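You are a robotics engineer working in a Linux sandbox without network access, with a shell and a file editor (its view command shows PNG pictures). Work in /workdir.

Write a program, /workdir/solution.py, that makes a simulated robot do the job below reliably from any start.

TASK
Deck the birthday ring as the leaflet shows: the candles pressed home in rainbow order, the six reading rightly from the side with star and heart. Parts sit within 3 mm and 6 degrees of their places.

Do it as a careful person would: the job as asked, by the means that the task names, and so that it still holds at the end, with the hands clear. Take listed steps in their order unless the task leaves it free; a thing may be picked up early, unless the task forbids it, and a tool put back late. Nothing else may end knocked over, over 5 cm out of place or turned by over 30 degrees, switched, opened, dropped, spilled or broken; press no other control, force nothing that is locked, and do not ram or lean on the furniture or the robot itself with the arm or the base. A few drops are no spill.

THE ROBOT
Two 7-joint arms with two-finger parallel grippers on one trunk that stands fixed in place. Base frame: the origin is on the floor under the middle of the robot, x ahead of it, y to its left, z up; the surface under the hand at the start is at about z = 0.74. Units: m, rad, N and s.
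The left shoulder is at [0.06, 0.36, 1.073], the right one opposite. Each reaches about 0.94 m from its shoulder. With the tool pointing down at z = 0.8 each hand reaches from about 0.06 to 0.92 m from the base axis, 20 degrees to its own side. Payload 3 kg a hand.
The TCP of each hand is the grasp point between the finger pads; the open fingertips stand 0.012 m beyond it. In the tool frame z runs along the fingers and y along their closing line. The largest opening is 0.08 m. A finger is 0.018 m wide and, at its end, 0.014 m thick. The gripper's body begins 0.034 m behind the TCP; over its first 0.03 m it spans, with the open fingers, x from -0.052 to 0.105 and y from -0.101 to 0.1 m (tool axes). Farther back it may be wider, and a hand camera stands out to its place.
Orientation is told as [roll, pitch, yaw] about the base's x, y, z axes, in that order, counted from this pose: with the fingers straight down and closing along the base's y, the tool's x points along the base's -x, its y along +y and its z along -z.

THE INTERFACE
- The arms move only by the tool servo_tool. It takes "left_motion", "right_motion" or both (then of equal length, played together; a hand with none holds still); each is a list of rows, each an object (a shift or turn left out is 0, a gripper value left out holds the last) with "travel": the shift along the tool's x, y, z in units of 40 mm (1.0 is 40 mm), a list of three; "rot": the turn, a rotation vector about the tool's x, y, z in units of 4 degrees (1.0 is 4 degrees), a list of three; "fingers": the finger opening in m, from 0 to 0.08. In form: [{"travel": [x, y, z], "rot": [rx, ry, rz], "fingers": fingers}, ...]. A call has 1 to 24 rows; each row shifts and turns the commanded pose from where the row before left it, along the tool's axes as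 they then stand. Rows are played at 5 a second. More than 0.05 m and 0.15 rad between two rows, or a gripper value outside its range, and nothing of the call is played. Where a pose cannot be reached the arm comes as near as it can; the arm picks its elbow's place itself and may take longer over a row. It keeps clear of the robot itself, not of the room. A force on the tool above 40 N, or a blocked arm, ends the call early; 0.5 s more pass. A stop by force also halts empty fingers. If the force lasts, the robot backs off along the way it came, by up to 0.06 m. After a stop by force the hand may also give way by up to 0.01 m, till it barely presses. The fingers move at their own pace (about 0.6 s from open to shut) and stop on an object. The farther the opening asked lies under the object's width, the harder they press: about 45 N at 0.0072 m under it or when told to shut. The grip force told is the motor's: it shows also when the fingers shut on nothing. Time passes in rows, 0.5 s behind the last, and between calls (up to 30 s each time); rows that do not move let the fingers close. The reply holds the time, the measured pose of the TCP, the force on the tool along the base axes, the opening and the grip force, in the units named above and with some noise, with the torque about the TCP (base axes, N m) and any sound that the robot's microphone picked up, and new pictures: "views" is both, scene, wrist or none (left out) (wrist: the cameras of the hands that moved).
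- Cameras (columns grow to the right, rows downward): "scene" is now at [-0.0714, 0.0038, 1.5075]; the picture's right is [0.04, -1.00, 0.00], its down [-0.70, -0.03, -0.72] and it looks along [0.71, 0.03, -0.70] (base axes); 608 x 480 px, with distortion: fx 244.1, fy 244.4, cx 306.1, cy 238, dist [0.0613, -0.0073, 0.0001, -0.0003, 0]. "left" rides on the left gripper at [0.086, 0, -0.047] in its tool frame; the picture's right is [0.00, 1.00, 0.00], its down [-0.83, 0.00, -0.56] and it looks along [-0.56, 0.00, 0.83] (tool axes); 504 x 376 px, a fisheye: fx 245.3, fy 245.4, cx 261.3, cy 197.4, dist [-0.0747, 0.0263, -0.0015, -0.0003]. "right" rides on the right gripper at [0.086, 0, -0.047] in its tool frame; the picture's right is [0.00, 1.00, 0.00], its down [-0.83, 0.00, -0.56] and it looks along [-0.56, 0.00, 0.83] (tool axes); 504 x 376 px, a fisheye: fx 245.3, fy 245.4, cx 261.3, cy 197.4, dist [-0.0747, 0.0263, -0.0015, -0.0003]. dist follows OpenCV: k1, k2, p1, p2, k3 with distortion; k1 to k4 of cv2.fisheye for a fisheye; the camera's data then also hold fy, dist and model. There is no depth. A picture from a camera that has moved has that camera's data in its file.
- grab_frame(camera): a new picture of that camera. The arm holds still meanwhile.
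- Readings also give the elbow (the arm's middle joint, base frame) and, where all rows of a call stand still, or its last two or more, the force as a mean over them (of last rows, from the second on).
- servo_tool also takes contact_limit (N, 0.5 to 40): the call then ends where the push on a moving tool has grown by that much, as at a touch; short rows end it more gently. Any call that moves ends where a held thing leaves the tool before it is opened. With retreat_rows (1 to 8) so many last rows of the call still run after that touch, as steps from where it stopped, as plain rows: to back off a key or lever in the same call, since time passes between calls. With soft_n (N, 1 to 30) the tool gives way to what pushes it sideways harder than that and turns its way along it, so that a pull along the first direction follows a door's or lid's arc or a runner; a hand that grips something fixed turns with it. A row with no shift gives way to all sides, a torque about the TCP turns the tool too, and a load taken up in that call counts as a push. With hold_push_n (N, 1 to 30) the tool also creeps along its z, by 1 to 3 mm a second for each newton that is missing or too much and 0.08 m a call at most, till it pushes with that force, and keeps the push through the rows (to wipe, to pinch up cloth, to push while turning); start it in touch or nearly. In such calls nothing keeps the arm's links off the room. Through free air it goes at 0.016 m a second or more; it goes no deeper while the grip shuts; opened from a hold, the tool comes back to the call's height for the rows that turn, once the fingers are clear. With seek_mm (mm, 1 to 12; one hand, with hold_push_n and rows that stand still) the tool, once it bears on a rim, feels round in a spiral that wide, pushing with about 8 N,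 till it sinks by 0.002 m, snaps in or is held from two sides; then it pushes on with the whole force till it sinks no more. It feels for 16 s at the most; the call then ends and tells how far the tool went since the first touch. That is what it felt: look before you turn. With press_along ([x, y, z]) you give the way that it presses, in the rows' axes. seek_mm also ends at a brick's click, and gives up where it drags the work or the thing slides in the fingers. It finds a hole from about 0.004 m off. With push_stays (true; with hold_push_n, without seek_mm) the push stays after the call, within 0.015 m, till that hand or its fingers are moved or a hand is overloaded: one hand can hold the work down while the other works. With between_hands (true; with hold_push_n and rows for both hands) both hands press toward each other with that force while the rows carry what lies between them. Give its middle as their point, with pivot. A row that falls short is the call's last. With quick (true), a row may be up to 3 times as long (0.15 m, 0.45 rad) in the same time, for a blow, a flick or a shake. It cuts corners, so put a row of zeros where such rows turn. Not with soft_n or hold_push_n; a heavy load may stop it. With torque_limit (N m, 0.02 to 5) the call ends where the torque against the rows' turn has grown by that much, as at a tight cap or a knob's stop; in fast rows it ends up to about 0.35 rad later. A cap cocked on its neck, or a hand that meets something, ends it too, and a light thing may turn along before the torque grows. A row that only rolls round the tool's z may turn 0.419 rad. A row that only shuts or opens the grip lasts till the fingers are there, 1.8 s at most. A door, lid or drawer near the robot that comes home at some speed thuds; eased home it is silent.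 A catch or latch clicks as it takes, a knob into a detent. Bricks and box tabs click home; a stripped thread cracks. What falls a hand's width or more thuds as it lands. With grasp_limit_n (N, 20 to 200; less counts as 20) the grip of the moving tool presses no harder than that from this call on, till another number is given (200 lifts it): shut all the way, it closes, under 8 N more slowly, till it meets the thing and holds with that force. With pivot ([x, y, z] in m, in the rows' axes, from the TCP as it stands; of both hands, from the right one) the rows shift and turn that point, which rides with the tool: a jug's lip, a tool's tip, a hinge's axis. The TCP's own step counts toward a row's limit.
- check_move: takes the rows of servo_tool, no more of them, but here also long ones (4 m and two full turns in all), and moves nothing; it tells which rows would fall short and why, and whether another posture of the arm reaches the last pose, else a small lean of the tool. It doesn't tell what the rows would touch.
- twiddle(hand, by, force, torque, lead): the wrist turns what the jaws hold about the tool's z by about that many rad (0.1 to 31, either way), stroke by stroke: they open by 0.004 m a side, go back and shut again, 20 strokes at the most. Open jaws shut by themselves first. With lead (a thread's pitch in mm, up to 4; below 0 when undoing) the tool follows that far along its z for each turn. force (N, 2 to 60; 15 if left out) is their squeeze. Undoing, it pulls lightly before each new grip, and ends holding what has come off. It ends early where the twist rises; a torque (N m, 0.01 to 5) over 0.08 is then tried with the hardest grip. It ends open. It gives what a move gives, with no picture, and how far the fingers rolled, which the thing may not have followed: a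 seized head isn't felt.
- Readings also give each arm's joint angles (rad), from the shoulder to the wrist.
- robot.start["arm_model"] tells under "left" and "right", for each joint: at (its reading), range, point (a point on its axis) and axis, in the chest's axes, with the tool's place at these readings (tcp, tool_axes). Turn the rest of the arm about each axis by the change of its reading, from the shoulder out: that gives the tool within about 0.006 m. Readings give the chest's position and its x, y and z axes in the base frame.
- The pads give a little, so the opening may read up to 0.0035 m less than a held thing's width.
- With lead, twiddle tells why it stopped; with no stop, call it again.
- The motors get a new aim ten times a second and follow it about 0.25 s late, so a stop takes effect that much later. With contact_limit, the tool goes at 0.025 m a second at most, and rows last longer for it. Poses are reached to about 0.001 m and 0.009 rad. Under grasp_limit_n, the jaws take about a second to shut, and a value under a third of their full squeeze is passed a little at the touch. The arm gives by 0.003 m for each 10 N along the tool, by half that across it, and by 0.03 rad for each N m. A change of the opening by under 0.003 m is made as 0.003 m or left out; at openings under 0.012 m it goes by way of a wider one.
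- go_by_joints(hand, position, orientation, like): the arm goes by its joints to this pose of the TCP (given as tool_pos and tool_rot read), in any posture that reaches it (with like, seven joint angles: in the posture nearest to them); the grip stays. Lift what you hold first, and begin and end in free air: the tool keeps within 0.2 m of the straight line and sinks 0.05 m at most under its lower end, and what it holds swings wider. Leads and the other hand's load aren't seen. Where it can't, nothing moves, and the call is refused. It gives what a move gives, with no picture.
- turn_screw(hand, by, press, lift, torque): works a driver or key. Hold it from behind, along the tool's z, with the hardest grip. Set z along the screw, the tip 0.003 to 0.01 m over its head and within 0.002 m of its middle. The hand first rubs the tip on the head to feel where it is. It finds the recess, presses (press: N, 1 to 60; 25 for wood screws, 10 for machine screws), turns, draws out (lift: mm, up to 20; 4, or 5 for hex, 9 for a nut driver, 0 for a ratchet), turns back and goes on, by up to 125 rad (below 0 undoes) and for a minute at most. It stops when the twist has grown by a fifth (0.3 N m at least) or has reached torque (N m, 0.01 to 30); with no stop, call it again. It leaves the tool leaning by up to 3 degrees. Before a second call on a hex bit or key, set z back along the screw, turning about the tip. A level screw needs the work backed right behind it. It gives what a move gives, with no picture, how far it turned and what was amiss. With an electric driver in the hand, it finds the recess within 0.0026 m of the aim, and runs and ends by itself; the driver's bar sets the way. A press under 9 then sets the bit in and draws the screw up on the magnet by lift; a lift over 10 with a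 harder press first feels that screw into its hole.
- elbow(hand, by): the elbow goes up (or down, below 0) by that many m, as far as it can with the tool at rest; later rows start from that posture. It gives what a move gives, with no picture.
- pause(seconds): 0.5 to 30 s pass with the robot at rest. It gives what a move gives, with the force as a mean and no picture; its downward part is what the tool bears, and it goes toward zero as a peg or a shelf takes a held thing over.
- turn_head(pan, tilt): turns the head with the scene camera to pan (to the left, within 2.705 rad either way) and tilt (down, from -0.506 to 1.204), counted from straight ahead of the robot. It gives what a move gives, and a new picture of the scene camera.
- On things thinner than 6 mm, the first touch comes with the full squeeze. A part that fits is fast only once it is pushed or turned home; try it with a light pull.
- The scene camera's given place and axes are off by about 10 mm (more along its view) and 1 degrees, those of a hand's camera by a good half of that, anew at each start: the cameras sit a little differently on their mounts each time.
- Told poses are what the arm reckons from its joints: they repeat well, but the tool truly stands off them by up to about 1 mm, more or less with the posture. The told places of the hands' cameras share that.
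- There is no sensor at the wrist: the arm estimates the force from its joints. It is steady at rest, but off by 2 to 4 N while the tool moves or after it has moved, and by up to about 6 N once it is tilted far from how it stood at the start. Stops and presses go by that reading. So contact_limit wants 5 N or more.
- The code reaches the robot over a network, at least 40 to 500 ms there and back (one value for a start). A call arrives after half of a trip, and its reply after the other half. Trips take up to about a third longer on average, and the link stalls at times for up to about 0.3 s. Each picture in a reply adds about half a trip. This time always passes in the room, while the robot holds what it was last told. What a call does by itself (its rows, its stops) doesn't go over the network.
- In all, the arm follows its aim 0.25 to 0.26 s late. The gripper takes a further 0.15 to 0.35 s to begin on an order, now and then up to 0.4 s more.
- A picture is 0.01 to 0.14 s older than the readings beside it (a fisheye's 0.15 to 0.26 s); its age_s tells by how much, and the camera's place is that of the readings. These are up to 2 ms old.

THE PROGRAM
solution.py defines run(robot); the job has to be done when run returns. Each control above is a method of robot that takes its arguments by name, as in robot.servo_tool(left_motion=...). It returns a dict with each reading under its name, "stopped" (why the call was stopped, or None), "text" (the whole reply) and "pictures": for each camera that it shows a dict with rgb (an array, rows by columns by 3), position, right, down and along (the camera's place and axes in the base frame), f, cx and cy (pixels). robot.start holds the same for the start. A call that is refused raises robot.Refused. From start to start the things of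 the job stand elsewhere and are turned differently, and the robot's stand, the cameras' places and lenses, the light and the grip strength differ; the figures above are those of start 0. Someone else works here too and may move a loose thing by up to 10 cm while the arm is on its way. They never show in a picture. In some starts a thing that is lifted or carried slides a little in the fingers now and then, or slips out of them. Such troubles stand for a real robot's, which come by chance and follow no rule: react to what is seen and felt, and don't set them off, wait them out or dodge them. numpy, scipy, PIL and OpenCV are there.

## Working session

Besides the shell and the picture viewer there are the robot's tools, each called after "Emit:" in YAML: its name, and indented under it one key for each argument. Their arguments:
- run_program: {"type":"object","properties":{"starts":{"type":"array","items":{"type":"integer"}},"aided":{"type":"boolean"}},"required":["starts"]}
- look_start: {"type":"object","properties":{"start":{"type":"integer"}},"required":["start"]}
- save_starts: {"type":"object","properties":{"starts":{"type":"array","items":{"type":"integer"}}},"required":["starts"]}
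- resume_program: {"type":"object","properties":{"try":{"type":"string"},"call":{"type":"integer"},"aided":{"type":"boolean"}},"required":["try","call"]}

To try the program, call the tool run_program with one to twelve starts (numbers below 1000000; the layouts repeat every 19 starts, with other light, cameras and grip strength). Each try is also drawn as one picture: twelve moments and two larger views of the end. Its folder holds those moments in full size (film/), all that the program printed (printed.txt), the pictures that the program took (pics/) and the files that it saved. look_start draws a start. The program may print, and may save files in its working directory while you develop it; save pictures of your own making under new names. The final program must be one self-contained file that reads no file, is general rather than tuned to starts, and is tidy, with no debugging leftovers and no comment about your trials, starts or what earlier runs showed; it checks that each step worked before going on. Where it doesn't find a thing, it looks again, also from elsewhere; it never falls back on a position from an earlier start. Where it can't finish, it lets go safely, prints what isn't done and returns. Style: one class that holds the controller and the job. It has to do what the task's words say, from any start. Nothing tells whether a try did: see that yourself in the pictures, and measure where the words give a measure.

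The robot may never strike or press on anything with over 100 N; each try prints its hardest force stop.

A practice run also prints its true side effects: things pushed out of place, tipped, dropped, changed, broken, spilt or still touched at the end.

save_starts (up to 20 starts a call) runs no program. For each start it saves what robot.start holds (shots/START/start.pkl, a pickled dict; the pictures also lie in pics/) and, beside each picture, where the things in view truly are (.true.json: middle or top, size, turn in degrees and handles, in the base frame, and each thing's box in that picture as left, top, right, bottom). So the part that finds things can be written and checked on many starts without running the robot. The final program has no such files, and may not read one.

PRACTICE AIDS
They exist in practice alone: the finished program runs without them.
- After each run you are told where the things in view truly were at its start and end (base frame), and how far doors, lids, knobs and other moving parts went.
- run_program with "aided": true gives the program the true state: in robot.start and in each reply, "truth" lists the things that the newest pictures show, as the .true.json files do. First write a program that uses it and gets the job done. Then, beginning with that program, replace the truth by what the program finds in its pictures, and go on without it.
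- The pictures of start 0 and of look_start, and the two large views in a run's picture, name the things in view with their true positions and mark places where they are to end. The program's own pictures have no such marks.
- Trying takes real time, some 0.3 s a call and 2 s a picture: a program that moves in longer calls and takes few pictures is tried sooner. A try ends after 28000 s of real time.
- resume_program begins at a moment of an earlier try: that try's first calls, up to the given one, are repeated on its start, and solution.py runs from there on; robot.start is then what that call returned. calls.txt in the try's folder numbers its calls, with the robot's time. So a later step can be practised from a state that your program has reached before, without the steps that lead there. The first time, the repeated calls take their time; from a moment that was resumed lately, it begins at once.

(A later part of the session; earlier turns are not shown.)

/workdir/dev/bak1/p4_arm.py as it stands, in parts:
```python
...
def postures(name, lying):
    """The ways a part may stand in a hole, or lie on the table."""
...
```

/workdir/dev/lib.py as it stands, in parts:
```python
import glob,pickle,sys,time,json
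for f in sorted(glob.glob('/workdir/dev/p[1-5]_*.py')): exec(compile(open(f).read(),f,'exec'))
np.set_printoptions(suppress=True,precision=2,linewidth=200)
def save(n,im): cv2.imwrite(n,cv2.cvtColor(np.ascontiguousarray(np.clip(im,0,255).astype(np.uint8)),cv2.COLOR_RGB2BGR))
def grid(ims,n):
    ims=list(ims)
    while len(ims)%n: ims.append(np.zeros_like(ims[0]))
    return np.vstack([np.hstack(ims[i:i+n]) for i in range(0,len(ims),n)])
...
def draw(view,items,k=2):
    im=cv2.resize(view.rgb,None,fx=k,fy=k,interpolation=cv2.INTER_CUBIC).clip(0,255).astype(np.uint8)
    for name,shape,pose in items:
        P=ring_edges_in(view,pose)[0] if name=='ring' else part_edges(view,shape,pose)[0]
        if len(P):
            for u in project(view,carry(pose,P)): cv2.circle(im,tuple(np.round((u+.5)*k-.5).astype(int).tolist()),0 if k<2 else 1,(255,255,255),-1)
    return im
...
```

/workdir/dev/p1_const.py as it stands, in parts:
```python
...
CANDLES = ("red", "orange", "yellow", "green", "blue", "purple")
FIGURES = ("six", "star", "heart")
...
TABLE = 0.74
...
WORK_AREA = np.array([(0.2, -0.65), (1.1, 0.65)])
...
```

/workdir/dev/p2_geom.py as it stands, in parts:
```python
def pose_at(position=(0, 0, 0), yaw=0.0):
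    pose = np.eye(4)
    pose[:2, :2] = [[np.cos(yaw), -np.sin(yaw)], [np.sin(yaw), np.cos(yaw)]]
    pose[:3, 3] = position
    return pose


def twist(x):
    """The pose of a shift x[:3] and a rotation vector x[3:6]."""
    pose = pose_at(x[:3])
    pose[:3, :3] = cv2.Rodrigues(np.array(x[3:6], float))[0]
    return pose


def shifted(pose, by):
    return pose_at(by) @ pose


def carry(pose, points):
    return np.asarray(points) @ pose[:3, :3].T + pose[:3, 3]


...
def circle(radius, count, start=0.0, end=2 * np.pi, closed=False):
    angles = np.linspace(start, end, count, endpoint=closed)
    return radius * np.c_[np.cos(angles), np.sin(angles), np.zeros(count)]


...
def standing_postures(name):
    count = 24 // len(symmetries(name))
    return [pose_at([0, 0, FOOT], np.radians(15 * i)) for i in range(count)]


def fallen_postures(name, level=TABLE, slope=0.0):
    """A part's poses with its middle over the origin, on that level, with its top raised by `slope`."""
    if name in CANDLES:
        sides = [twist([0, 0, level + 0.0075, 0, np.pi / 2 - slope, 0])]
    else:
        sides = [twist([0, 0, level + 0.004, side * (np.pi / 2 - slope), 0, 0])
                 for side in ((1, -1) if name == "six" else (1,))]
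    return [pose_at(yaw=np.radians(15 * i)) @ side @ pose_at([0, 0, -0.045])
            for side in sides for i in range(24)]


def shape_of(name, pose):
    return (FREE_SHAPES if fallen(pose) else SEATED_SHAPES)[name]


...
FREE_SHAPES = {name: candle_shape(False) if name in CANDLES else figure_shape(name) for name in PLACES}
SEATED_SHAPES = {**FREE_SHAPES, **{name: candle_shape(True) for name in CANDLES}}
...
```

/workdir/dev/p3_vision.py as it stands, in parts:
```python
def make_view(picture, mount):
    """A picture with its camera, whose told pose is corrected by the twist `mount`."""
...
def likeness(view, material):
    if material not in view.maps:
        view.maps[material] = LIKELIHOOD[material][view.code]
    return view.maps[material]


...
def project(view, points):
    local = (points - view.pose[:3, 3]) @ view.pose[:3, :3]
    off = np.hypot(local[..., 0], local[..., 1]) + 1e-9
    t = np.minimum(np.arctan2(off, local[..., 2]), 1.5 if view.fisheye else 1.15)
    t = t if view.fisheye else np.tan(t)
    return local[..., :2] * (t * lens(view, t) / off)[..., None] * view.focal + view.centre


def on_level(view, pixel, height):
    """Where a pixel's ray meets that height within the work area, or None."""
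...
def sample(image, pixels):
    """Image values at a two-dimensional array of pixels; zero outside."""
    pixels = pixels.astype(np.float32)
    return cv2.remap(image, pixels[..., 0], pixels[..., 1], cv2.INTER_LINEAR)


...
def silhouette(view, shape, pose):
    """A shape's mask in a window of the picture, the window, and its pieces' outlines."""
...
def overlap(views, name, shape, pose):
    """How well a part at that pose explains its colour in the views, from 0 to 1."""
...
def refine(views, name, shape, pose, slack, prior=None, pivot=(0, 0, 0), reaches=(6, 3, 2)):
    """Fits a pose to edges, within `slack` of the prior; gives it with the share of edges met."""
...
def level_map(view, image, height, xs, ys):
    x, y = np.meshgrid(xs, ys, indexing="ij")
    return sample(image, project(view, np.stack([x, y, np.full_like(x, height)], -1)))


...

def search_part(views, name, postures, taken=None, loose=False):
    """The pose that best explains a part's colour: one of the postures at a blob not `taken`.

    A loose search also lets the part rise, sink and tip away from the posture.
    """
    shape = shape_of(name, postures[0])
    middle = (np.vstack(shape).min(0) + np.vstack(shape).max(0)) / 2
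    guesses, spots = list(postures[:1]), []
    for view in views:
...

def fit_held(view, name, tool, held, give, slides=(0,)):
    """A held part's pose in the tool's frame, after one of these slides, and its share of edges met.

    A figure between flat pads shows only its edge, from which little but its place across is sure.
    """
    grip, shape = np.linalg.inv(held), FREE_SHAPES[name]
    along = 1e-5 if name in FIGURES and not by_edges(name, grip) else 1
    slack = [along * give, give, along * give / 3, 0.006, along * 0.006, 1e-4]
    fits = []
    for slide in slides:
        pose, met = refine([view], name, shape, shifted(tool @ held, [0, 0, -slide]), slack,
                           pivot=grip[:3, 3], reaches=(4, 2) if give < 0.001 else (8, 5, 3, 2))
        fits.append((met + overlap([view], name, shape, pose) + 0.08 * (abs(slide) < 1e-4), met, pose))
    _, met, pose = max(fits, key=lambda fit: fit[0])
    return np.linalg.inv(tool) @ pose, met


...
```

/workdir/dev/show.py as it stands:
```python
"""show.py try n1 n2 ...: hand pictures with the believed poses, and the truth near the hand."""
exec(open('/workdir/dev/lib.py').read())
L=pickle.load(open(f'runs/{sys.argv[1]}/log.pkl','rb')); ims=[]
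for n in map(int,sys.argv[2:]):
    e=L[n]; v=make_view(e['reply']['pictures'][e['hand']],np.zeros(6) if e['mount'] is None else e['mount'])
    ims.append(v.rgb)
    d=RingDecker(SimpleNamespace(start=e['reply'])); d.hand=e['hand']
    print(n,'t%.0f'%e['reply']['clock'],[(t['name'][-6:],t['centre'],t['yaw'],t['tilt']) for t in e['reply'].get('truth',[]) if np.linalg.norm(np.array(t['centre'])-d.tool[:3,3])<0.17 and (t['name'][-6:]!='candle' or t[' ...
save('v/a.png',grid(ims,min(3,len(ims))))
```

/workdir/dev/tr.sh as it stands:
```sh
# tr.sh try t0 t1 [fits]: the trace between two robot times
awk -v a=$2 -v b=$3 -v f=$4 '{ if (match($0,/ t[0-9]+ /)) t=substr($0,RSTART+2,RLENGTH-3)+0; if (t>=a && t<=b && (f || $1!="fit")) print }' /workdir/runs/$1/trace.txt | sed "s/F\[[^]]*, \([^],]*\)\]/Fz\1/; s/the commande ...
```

View /workdir/v/b.png

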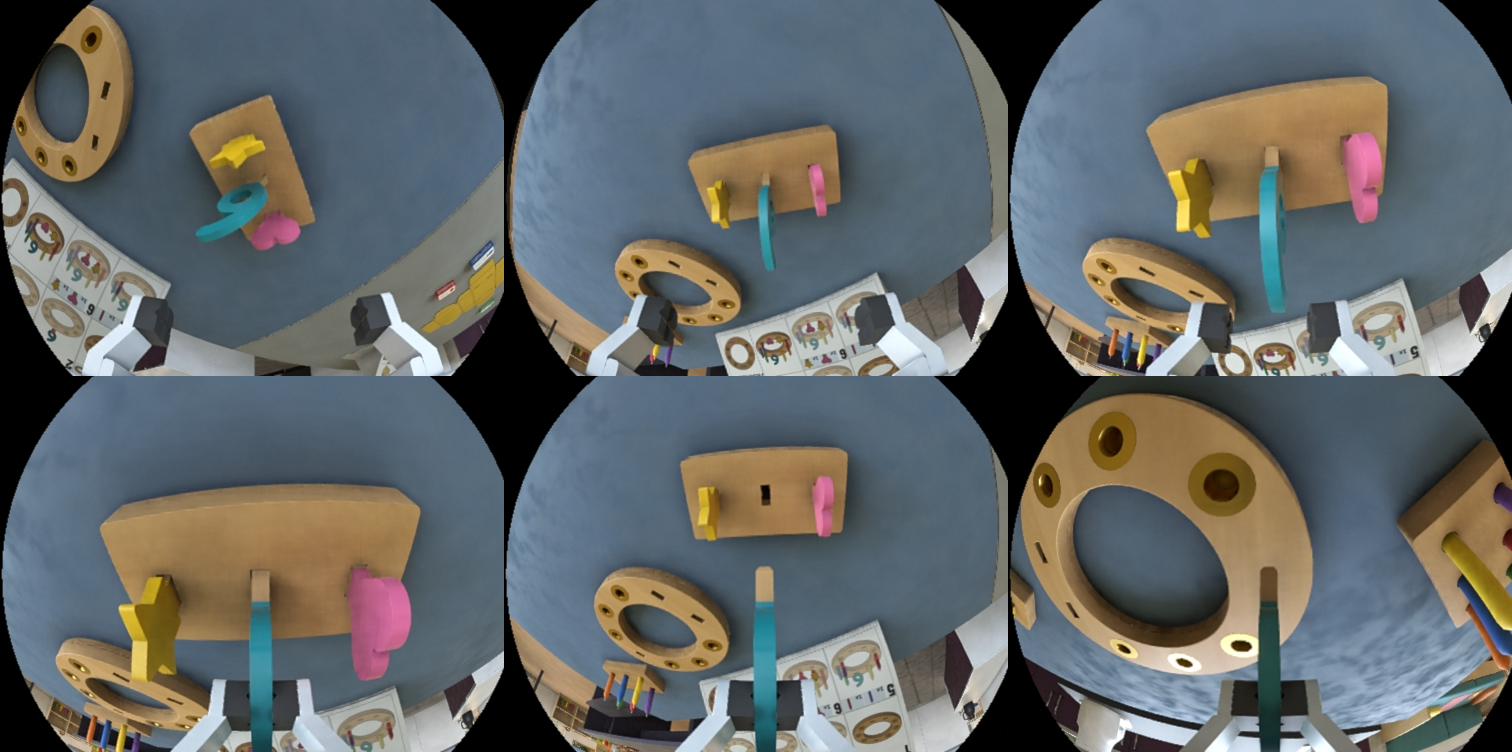

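```bash
cd /workdir && python3 dev/show.py 021_start15 77 78 79 118 121 123; sh dev/tr.sh 021_start15 552 570 f | cut -c1-120;  sh dev/tr.sh 021_start15 915 932 f | cut -c1-120
```

```text
77 t563 [('candle', [0.46, -0.502, 0.748], 40.0, 90)]
78 t567 [('candle', [0.461, -0.502, 0.955], 40.0, 90)]
79 t582 []
118 t940 []
121 t964 [('candle', [0.378, 0.068, 0.747], -47.0, 90)]
123 t977 []
 ~1 r <444.5 -482.9 876.3 y130.5 l0.4> Fz0.0 w0.0316 t552 pic76 
 fit orange <492.2 -538.3 746.3 y-49.5 l90.2> met 0.43
 fit orange <432.0 -468.2 749.4 y130.6 l90.9> met 0.41
 locate orange 1 True <492.2 -538.3 746.3 y-49.5 l90.2>
 ~1 r <445.2 -483.0 875.4 y130.5 l0.3> Fz0.1 w0.0316 t553 
 ~25 r <445.7 -484.0 753.3 y130.5 l0.3> Fz1.2 w0.0316 t560 c8 
 ~3 r <445.6 -484.0 753.3 y130.5 l0.3> Fz1.4 w0.0136 t562 {'grasp_limit_n': 200} 
 ~1 r <445.6 -484.0 753.3 y130.5 l0.3> Fz1.1 w0.0136 t563 pic77 
 fit orange <491.3 -538.9 741.4 y-49.5 l90.1> met 0.14
 ~14 r <446.2 -484.3 960.5 y130.5 l0.3> Fz0.1 w0.0136 t566 
 ~1 r <446.3 -484.3 960.2 y130.5 l0.3> Fz0.3 w0.0136 t567 pic78 
 fit orange <492.3 -539.0 948.8 y-49.5 l90.2> met 0.12
 fit orange <492.3 -538.9 945.8 y130.6 l89.9> met 0.08
 fit orange <491.5 -539.6 944.0 y130.0 l90.0> met 0.12
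 fit orange <491.9 -539.3 942.3 y-49.5 l90.1> met 0.08
 fit orange <492.1 -539.1 940.5 y-49.5 l90.1> met 0.14
 fit orange <491.8 -539.4 938.4 y-49.5 l90.1> met 0.09
 fit orange <492.0 -539.2 936.4 y-49.5 l90.1> met 0.09
 fit orange <491.9 -539.2 934.1 y130.0 l90.0> met 0.10
 fit orange <491.8 -539.3 932.4 y-49.5 l90.1> met 0.09
 fit orange <491.9 -539.3 930.6 y-49.5 l90.1> met 0.07
 fit orange <492.0 -539.2 928.4 y-49.5 l90.1> met 0.05
 fit orange <491.8 -539.4 926.6 y-49.5 l90.1> met 0.05
 fit orange <492.1 -539.1 924.4 y-49.5 l90.1> met 0.01
 fit orange <492.1 -539.1 922.5 y-49.5 l90.1> met 0.01
 fit orange <491.8 -539.3 920.4 y-49.5 l90.1> met 0.01
 fit orange <491.9 -539.3 918.4 y-49.5 l90.1> met 0.01
 fit orange <491.9 -539.2 916.4 y-49.5 l90.1> met 0.01
 fit orange <491.9 -539.3 914.4 y-49.5 l90.1> met 0.00
 fit orange <492.0 -539.2 912.4 y-49.5 l90.1> met 0.00
 held <-71.4 -0.9 12.2 y0.0 l90.2> moved None
 SET_DOWN orange <491.3 -538.9 741.4 y-49.5 l90.1> 0.032
 ~6 r <445.0 -483.1 794.2 y130.5 l0.3> Fz2.3 w0.0136 t570 
 LOWER 
 ~17 r <361.9 -558.2 1061.8 y163.1 l0.1> Fz-0.2 w0.0800 t920 
 ~32 l <359.2 50.9 879.3 y45.0 l45.3> Fz2.1 w0.0324 t928 
 ~1 l <359.1 51.2 879.3 y45.0 l45.2> Fz2.0 w0.0324 t929 pic117 
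 fit orange <410.8 102.0 748.8 y44.9 l91.2> met 0.65
 fit orange <346.1 37.5 745.7 y44.9 l87.3> met 0.66
 locate orange 1 True <346.1 37.5 745.7 y44.9 l87.3>
 ~3 l <359.1 51.2 879.3 y45.0 l45.2> Fz2.0 w0.0324 t931 
 ~1 l <359.1 51.2 879.3 y45.0 l45.2> Fz2.0 w0.0324 t932 
 pick orange -> False
transfer orange -> False
FIND [orange] [[0.359, 0.051, 0.879],[0.346, 0.037, 0.746]]
```

View /workdir/v/a.png

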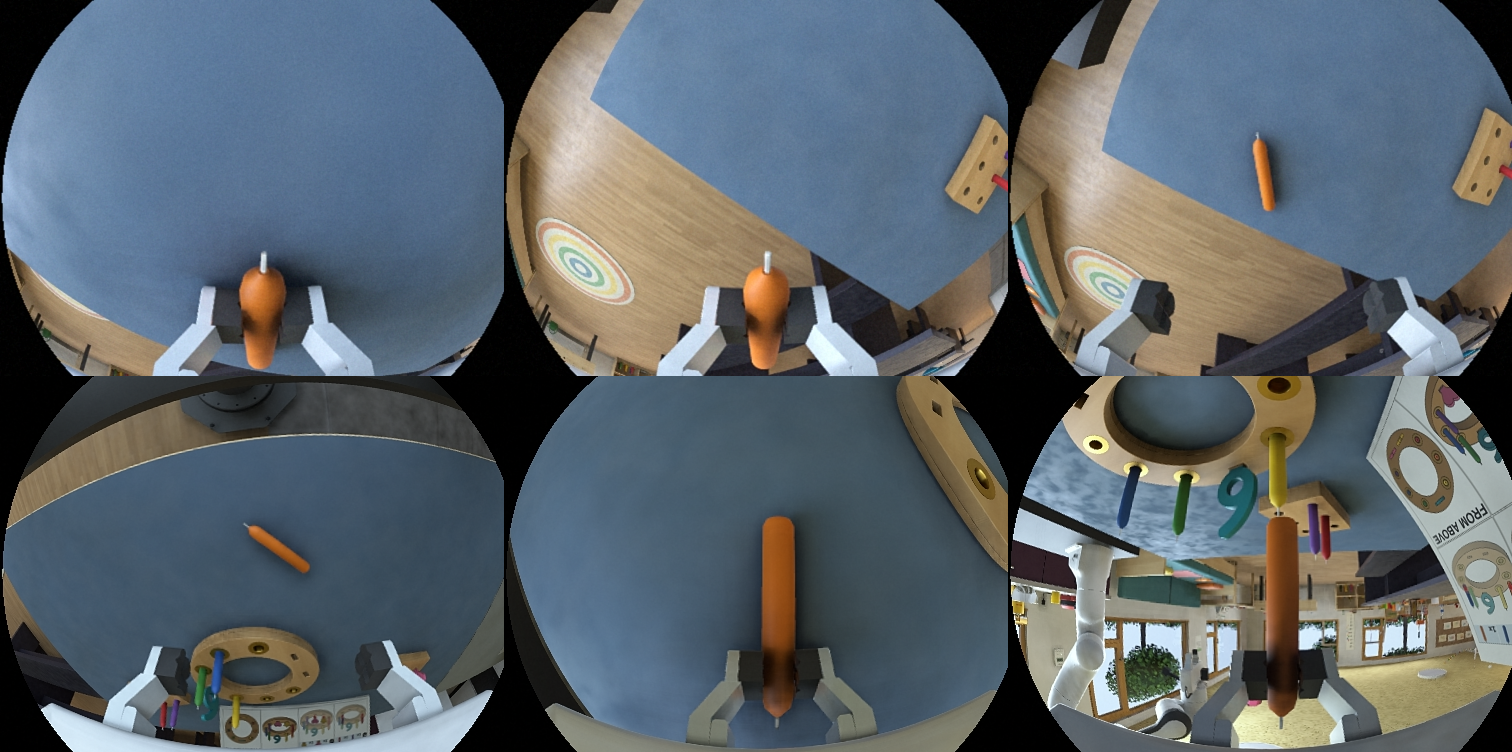

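```bash
cd /workdir && cat > dev/edit.py <<'E'
def sub(f,a,b,n=1):
    s=open(f).read(); assert s.count(a)>=1,(f,a); assert n==0 or s.count(a)==n,(f,a,s.count(a)); open(f,'w').write(s.replace(a,b))
def between(f,a,b,new):
    s=open(f).read(); i=s.index(a); j=s.index(b,i) if b else len(s); open(f,'w').write(s[:i]+new+s[j:])
P1,P2,P3,P4,P5=['/workdir/dev/'+n for n in('p1_const.py','p2_geom.py','p3_vision.py','p4_arm.py','p5_job.py')]
D='/workdir/dev/debug.py'
E
python3 - <<'E'
exec(open('/workdir/dev/edit.py').read())
between(P2,'def fallen_postures(','def shape_of','''def middle_of(name):
    return np.array([0, 0, 0.056 if name == "six" else 0.046])


def lying_postures(name, spot):
    """A part's poses when it lies flat on the table at that spot, pointing in eight ways."""
    height, flat = (0.0075, [0, np.pi / 2, 0]) if name in CANDLES else (0.004, [np.pi / 2, 0, 0])
    return [pose_at([*spot[:2], TABLE + height], yaw) @ twist([0, 0, 0, *flat]) @ pose_at(-middle_of(name))
            for yaw in np.radians(np.arange(0, 360, 45))]


''')
between(P3,'def search_part(','def fit_held(','''def without(view, parts):
    """The view with the pixels left out that these parts account for."""
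    valid = view.valid.copy()
    for name, pose in parts.items():
        mask, window, _, _ = silhouette(view, shape_of(name, pose), pose)
        valid[window] *= cv2.dilate(mask, np.ones((9, 9))) < 0.1
    return SimpleNamespace(**{**vars(view), "valid": valid, "open": view.open * valid})


def colour_spots(views, name):
    """Up to three points over the table at which the views agree on a part's colour, best first."""
    xs, ys = (np.arange(low, high, 0.005) for low, high in WORK_AREA.T)
    zs = TABLE + np.arange(0.005, 0.09, 0.015)
    shown, refuted = np.array([
        [[level_map(view, image, z, xs, ys) for z in zs]
         for image in (view.valid * likeness(view, name), view.open * (1 - likeness(view, "painted")))]
        for view in views]).swapaxes(0, 1)
    hull = shown.mean(0) ** 2 * np.clip(1 - refuted, 0, 1).prod(0)
    z, x, y = np.meshgrid(zs, xs, ys, indexing="ij")
    spots = []
    for _ in range(3):
        peak = cv2.GaussianBlur(hull.sum(0), (0, 0), 4).argmax()
        near = hull * (np.hypot(x - x.flat[peak], y - y.flat[peak]) < 0.07)
        if near.sum() > 8:
            spots.append(np.array([np.average(axis, weights=near) for axis in (x, y, z)]))
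        hull = hull - near
    return spots


def climb(views, name, shape, guesses, freedoms, count):
    """The best few guesses, each shifted and turned until it best explains the part's colour."""
    extra = np.diag([1, 1, 1, 30, 30, 30])[freedoms]
    moves = np.vstack([np.c_[circle(1, 6), np.zeros((6, 3))], extra, -extra])
    scored = sorted(((overlap(views, name, shape, p), p) for p in guesses), key=lambda s: -s[0])
    tops = []
    for score, pose in scored[:count]:
        for step in (0.008, 0.004, 0.002, 0.001):
            for _ in range(6):
                centre = carry(pose, middle_of(name))
                trials = [shifted(twist(step * move) @ shifted(pose, -centre), centre) for move in moves]
                scores = [overlap(views, name, shape, trial) for trial in trials]
                if max(scores) <= score:
                    break
                score, pose = max(scores), trials[np.argmax(scores)]
        tops.append((score, pose))
    return [pose for _, pose in sorted(tops, key=lambda top: -top[0])]


def sighting(views, name, shape, pose, met):
    """A fitted pose, with how well it explains the views; zero where it does so too poorly."""
    covered = overlap(views, name, shape, pose)
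    return SimpleNamespace(pose=pose, score=(met + covered) * (met > 0.35 and covered > 0.45))


def search_standing(views, name, postures):
    """The best sighting of a part that stands in a hole, in one of the postures, at any blob."""
    shape, middle = SEATED_SHAPES[name], middle_of(name) + [0, 0, 0.008 * (name in CANDLES)]
    guesses, spots = list(postures[:1]), []
    for view in views:
        _, _, stats, centres = cv2.connectedComponentsWithStats(
            (likeness(view, name) * view.valid > 0.5).astype(np.uint8))
        for blob in 1 + np.argsort(-stats[1:, cv2.CC_STAT_AREA])[:5]:
            spot = on_level(view, centres[blob], carry(postures[0], middle)[2])
            if (stats[blob, cv2.CC_STAT_AREA] > 15 and spot is not None
                    and all(np.linalg.norm(spot - other) > 0.008 for other in spots)):
                spots.append(spot)
                guesses += [shifted(p, spot - carry(p, middle)) for p in postures]
    pose = climb(views, name, shape, guesses, [5] * (len(postures) > 1), 4)[0]
    spin = 0.1 if name in FIGURES else 1e-4
    upright, leaning = (refine(views, name, shape, pose, [0.01, 0.01, 0.0006, lean, lean, spin],
                               pivot=(0, 0, 0.01), reaches=(8, 5, 3, 2)) for lean in (0.005, 0.05))
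    return sighting(views, name, shape, *(leaning if leaning[1] > upright[1] + 0.12 else upright))


def search_loose(views, name, spot):
    """The best sighting of a part that rests near a spot in any way at all."""
    turns = Rotation.random(400 if name in CANDLES else 2000, random_state=0).as_rotvec()
    guesses = [twist([*spot, *turn]) @ pose_at(-middle_of(name)) for turn in turns]
    poses = climb(views, name, FREE_SHAPES[name], guesses, [2, 3, 4, 5], 8)[:4]
    if name in CANDLES:
        poses = [poses[0], poses[0] @ twist([0, 0, 0.093, np.pi, 0, 0])]
    return max((fit_loose(views, name, pose) for pose in poses),
               key=lambda seen: seen.score + (name in CANDLES) * wick_shows(views, seen.pose))


def wick_shows(views, pose):
    """How pale the views are where a candle at that pose has its wick, from 0 to 1."""
    wick = carry(pose, np.linspace([0, 0, 0.097], [0, 0, 0.102], 4))
    return np.mean([sample(view.rgb.min(2), project(view, wick[None])) for view in views]) / 255


def fit_loose(views, name, pose):
    """Fits a part near a pose, free in every way; a candle's y axis comes out level."""
    slack = [0.005, 0.005, 0.005, 0.1, 0.1, 0.1 if name in FIGURES else 1e-4]
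    pose, met = refine(views, name, FREE_SHAPES[name], pose, slack, pivot=middle_of(name))
    roll = np.arctan2(-pose[2, 1], -pose[2, 0]) * (name in CANDLES)
    return sighting(views, name, FREE_SHAPES[name], pose @ pose_at(yaw=roll), met)


''')
E
cat > /tmp/loose.py <<'E'
exec(open('/workdir/dev/lib.py').read())
cases=[('021_start13','heart',(75,76)),('021_start13','heart',(78,79)),('021_start13','heart',(80,81)),('021_start13','heart',(83,84)),('021_start13','heart',(89,90)),('021_start16','six',(15,16)),('021_start12','blue',(39,40)),('021_start12','blue',(52,53)),('021_start15','orange',(79,80)),('021_start15','orange',(118,119)),('020_start14','six',(15,16)),('021_start12','star',(-2,-1)),('021_start17','yellow',(-2,-1)),('021_start16','six',(-2,-1))]
ims=[]
for r,name,ns in cases:
    L=pickle.load(open(f'runs/{r}/log.pkl','rb')); es=[L[n] for n in ns]
    others={k:p for k,p in es[0]['parts'].items() if (k in CANDLES)!=(name in CANDLES)}
    V=[without(make_view(e['reply']['pictures'][e['hand']],e['mount']),others) for e in es]
    t=time.time(); sp=colour_spots(V,name); t1=time.time()
    st=search_standing(V,name,standing_postures(name))
    if not sp: print(r,name,'no spot'); continue
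    s=search_loose(V,name,sp[0]); p=s.pose
    print(r[4:],name,len(sp),np.round(sp[0]*1000),'stand %.2f'%st.score,'loose %.2f'%s.score,np.round(carry(p,middle_of(name))*1000),'axis',p[:3,2],'y',p[:3,1],'wick %.2f %.2f'%(wick_shows(V,p),wick_shows(V,p@twist([0,0,.093,np.pi,0,0]))),'%.1f %.1f s'%(t1-t,time.time()-t1))
    for v in V:
        u=project(v,carry(p,middle_of(name))); im=draw(v,[(name,FREE_SHAPES[name],p)],2); x,y=np.clip((2*u).astype(int)-110,0,[1008-220,752-220]); ims.append(im[y:y+220,x:x+220])
save('v/a.png',grid(ims,7*1+1))
E
python3 /tmp/loose.py
```

```text
start13 heart 3 [597. 494. 763.] stand 0.00 loose 1.54 [596. 492. 763.] axis [ 0.7  -0.61  0.38] y [-0.66 -0.75  0.02] wick 0.31 0.20 0.1 1.4 s
start13 heart 3 [597. 493. 765.] stand 0.00 loose 1.66 [597. 491. 764.] axis [ 0.7  -0.62  0.36] y [-0.67 -0.74  0.  ] wick 0.33 0.33 0.1 1.5 s
start13 heart 2 [597. 493. 765.] stand 0.00 loose 1.66 [597. 492. 764.] axis [ 0.7  -0.62  0.34] y [ 0.67  0.75 -0.01] wick 0.32 0.33 0.1 1.5 s
start13 heart 3 [596. 493. 766.] stand 0.00 loose 1.63 [597. 492. 764.] axis [ 0.7  -0.62  0.34] y [-0.66 -0.75  0.01] wick 0.31 0.30 0.1 1.5 s
start13 heart 3 [543. 505. 760.] stand 0.00 loose 1.62 [544. 512. 748.] axis [-0.31  0.93 -0.22] y [ 0.17 -0.17 -0.97] wick 0.29 0.26 0.1 1.6 s
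start16 six 2 [623. 356. 798.] stand 0.96 loose 1.40 [616. 350. 812.] axis [ 0.29 -0.25  0.92] y [0.51 0.85 0.07] wick 0.18 0.28 0.1 4.3 s
start12 blue 1 [ 683. -306.  774.] stand 0.00 loose 1.60 [ 682. -309.  775.] axis [0.1  1.   0.01] y [-1.   0.1  0. ] wick 0.56 0.28 0.1 1.0 s
start12 blue 1 [ 682. -308.  772.] stand 0.00 loose 1.60 [ 681. -309.  775.] axis [ 0.1  1.  -0. ] y [-1.   0.1 -0. ] wick 0.42 0.31 0.1 0.9 s
start15 orange 1 [ 461. -508.  751.] stand 0.00 loose 1.29 [ 458. -506.  747.] axis [-0.65  0.76  0.01] y [-0.76 -0.65 -0.  ] wick 0.53 0.30 0.1 1.0 s
start15 orange 1 [378.  77. 767.] stand 0.00 loose 1.35 [380.  68. 743.] axis [-0.64 -0.74 -0.21] y [ 0.76 -0.65 -0.  ] wick 0.44 0.21 0.1 1.2 s
start14 six 1 [858. 382. 765.] stand 0.00 loose 1.37 [864. 385. 757.] axis [ 0.81  0.53 -0.26] y [-0.22 -0.15 -0.96] wick 0.18 0.23 0.1 3.6 s
start12 star 1 [507. 151. 758.] stand 0.00 loose 1.43 [507. 156. 748.] axis [0.1  0.99 0.06] y [-0.03 -0.06  1.  ] wick 0.28 0.27 0.1 2.0 s
start17 yellow 3 [ 622. -353.  774.] stand 0.00 loose 1.21 [ 620. -363.  775.] axis [ 0.09 -1.   -0.03] y [1.   0.09 0.  ] wick 0.47 0.25 0.1 1.1 s
start16 six 1 [630. -77. 760.] stand 0.00 loose 1.40 [629. -82. 747.] axis [-1.    0.01 -0.01] y [ 0.01  0.1  -1.  ] wick 0.31 0.28 0.1 4.0 s
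```

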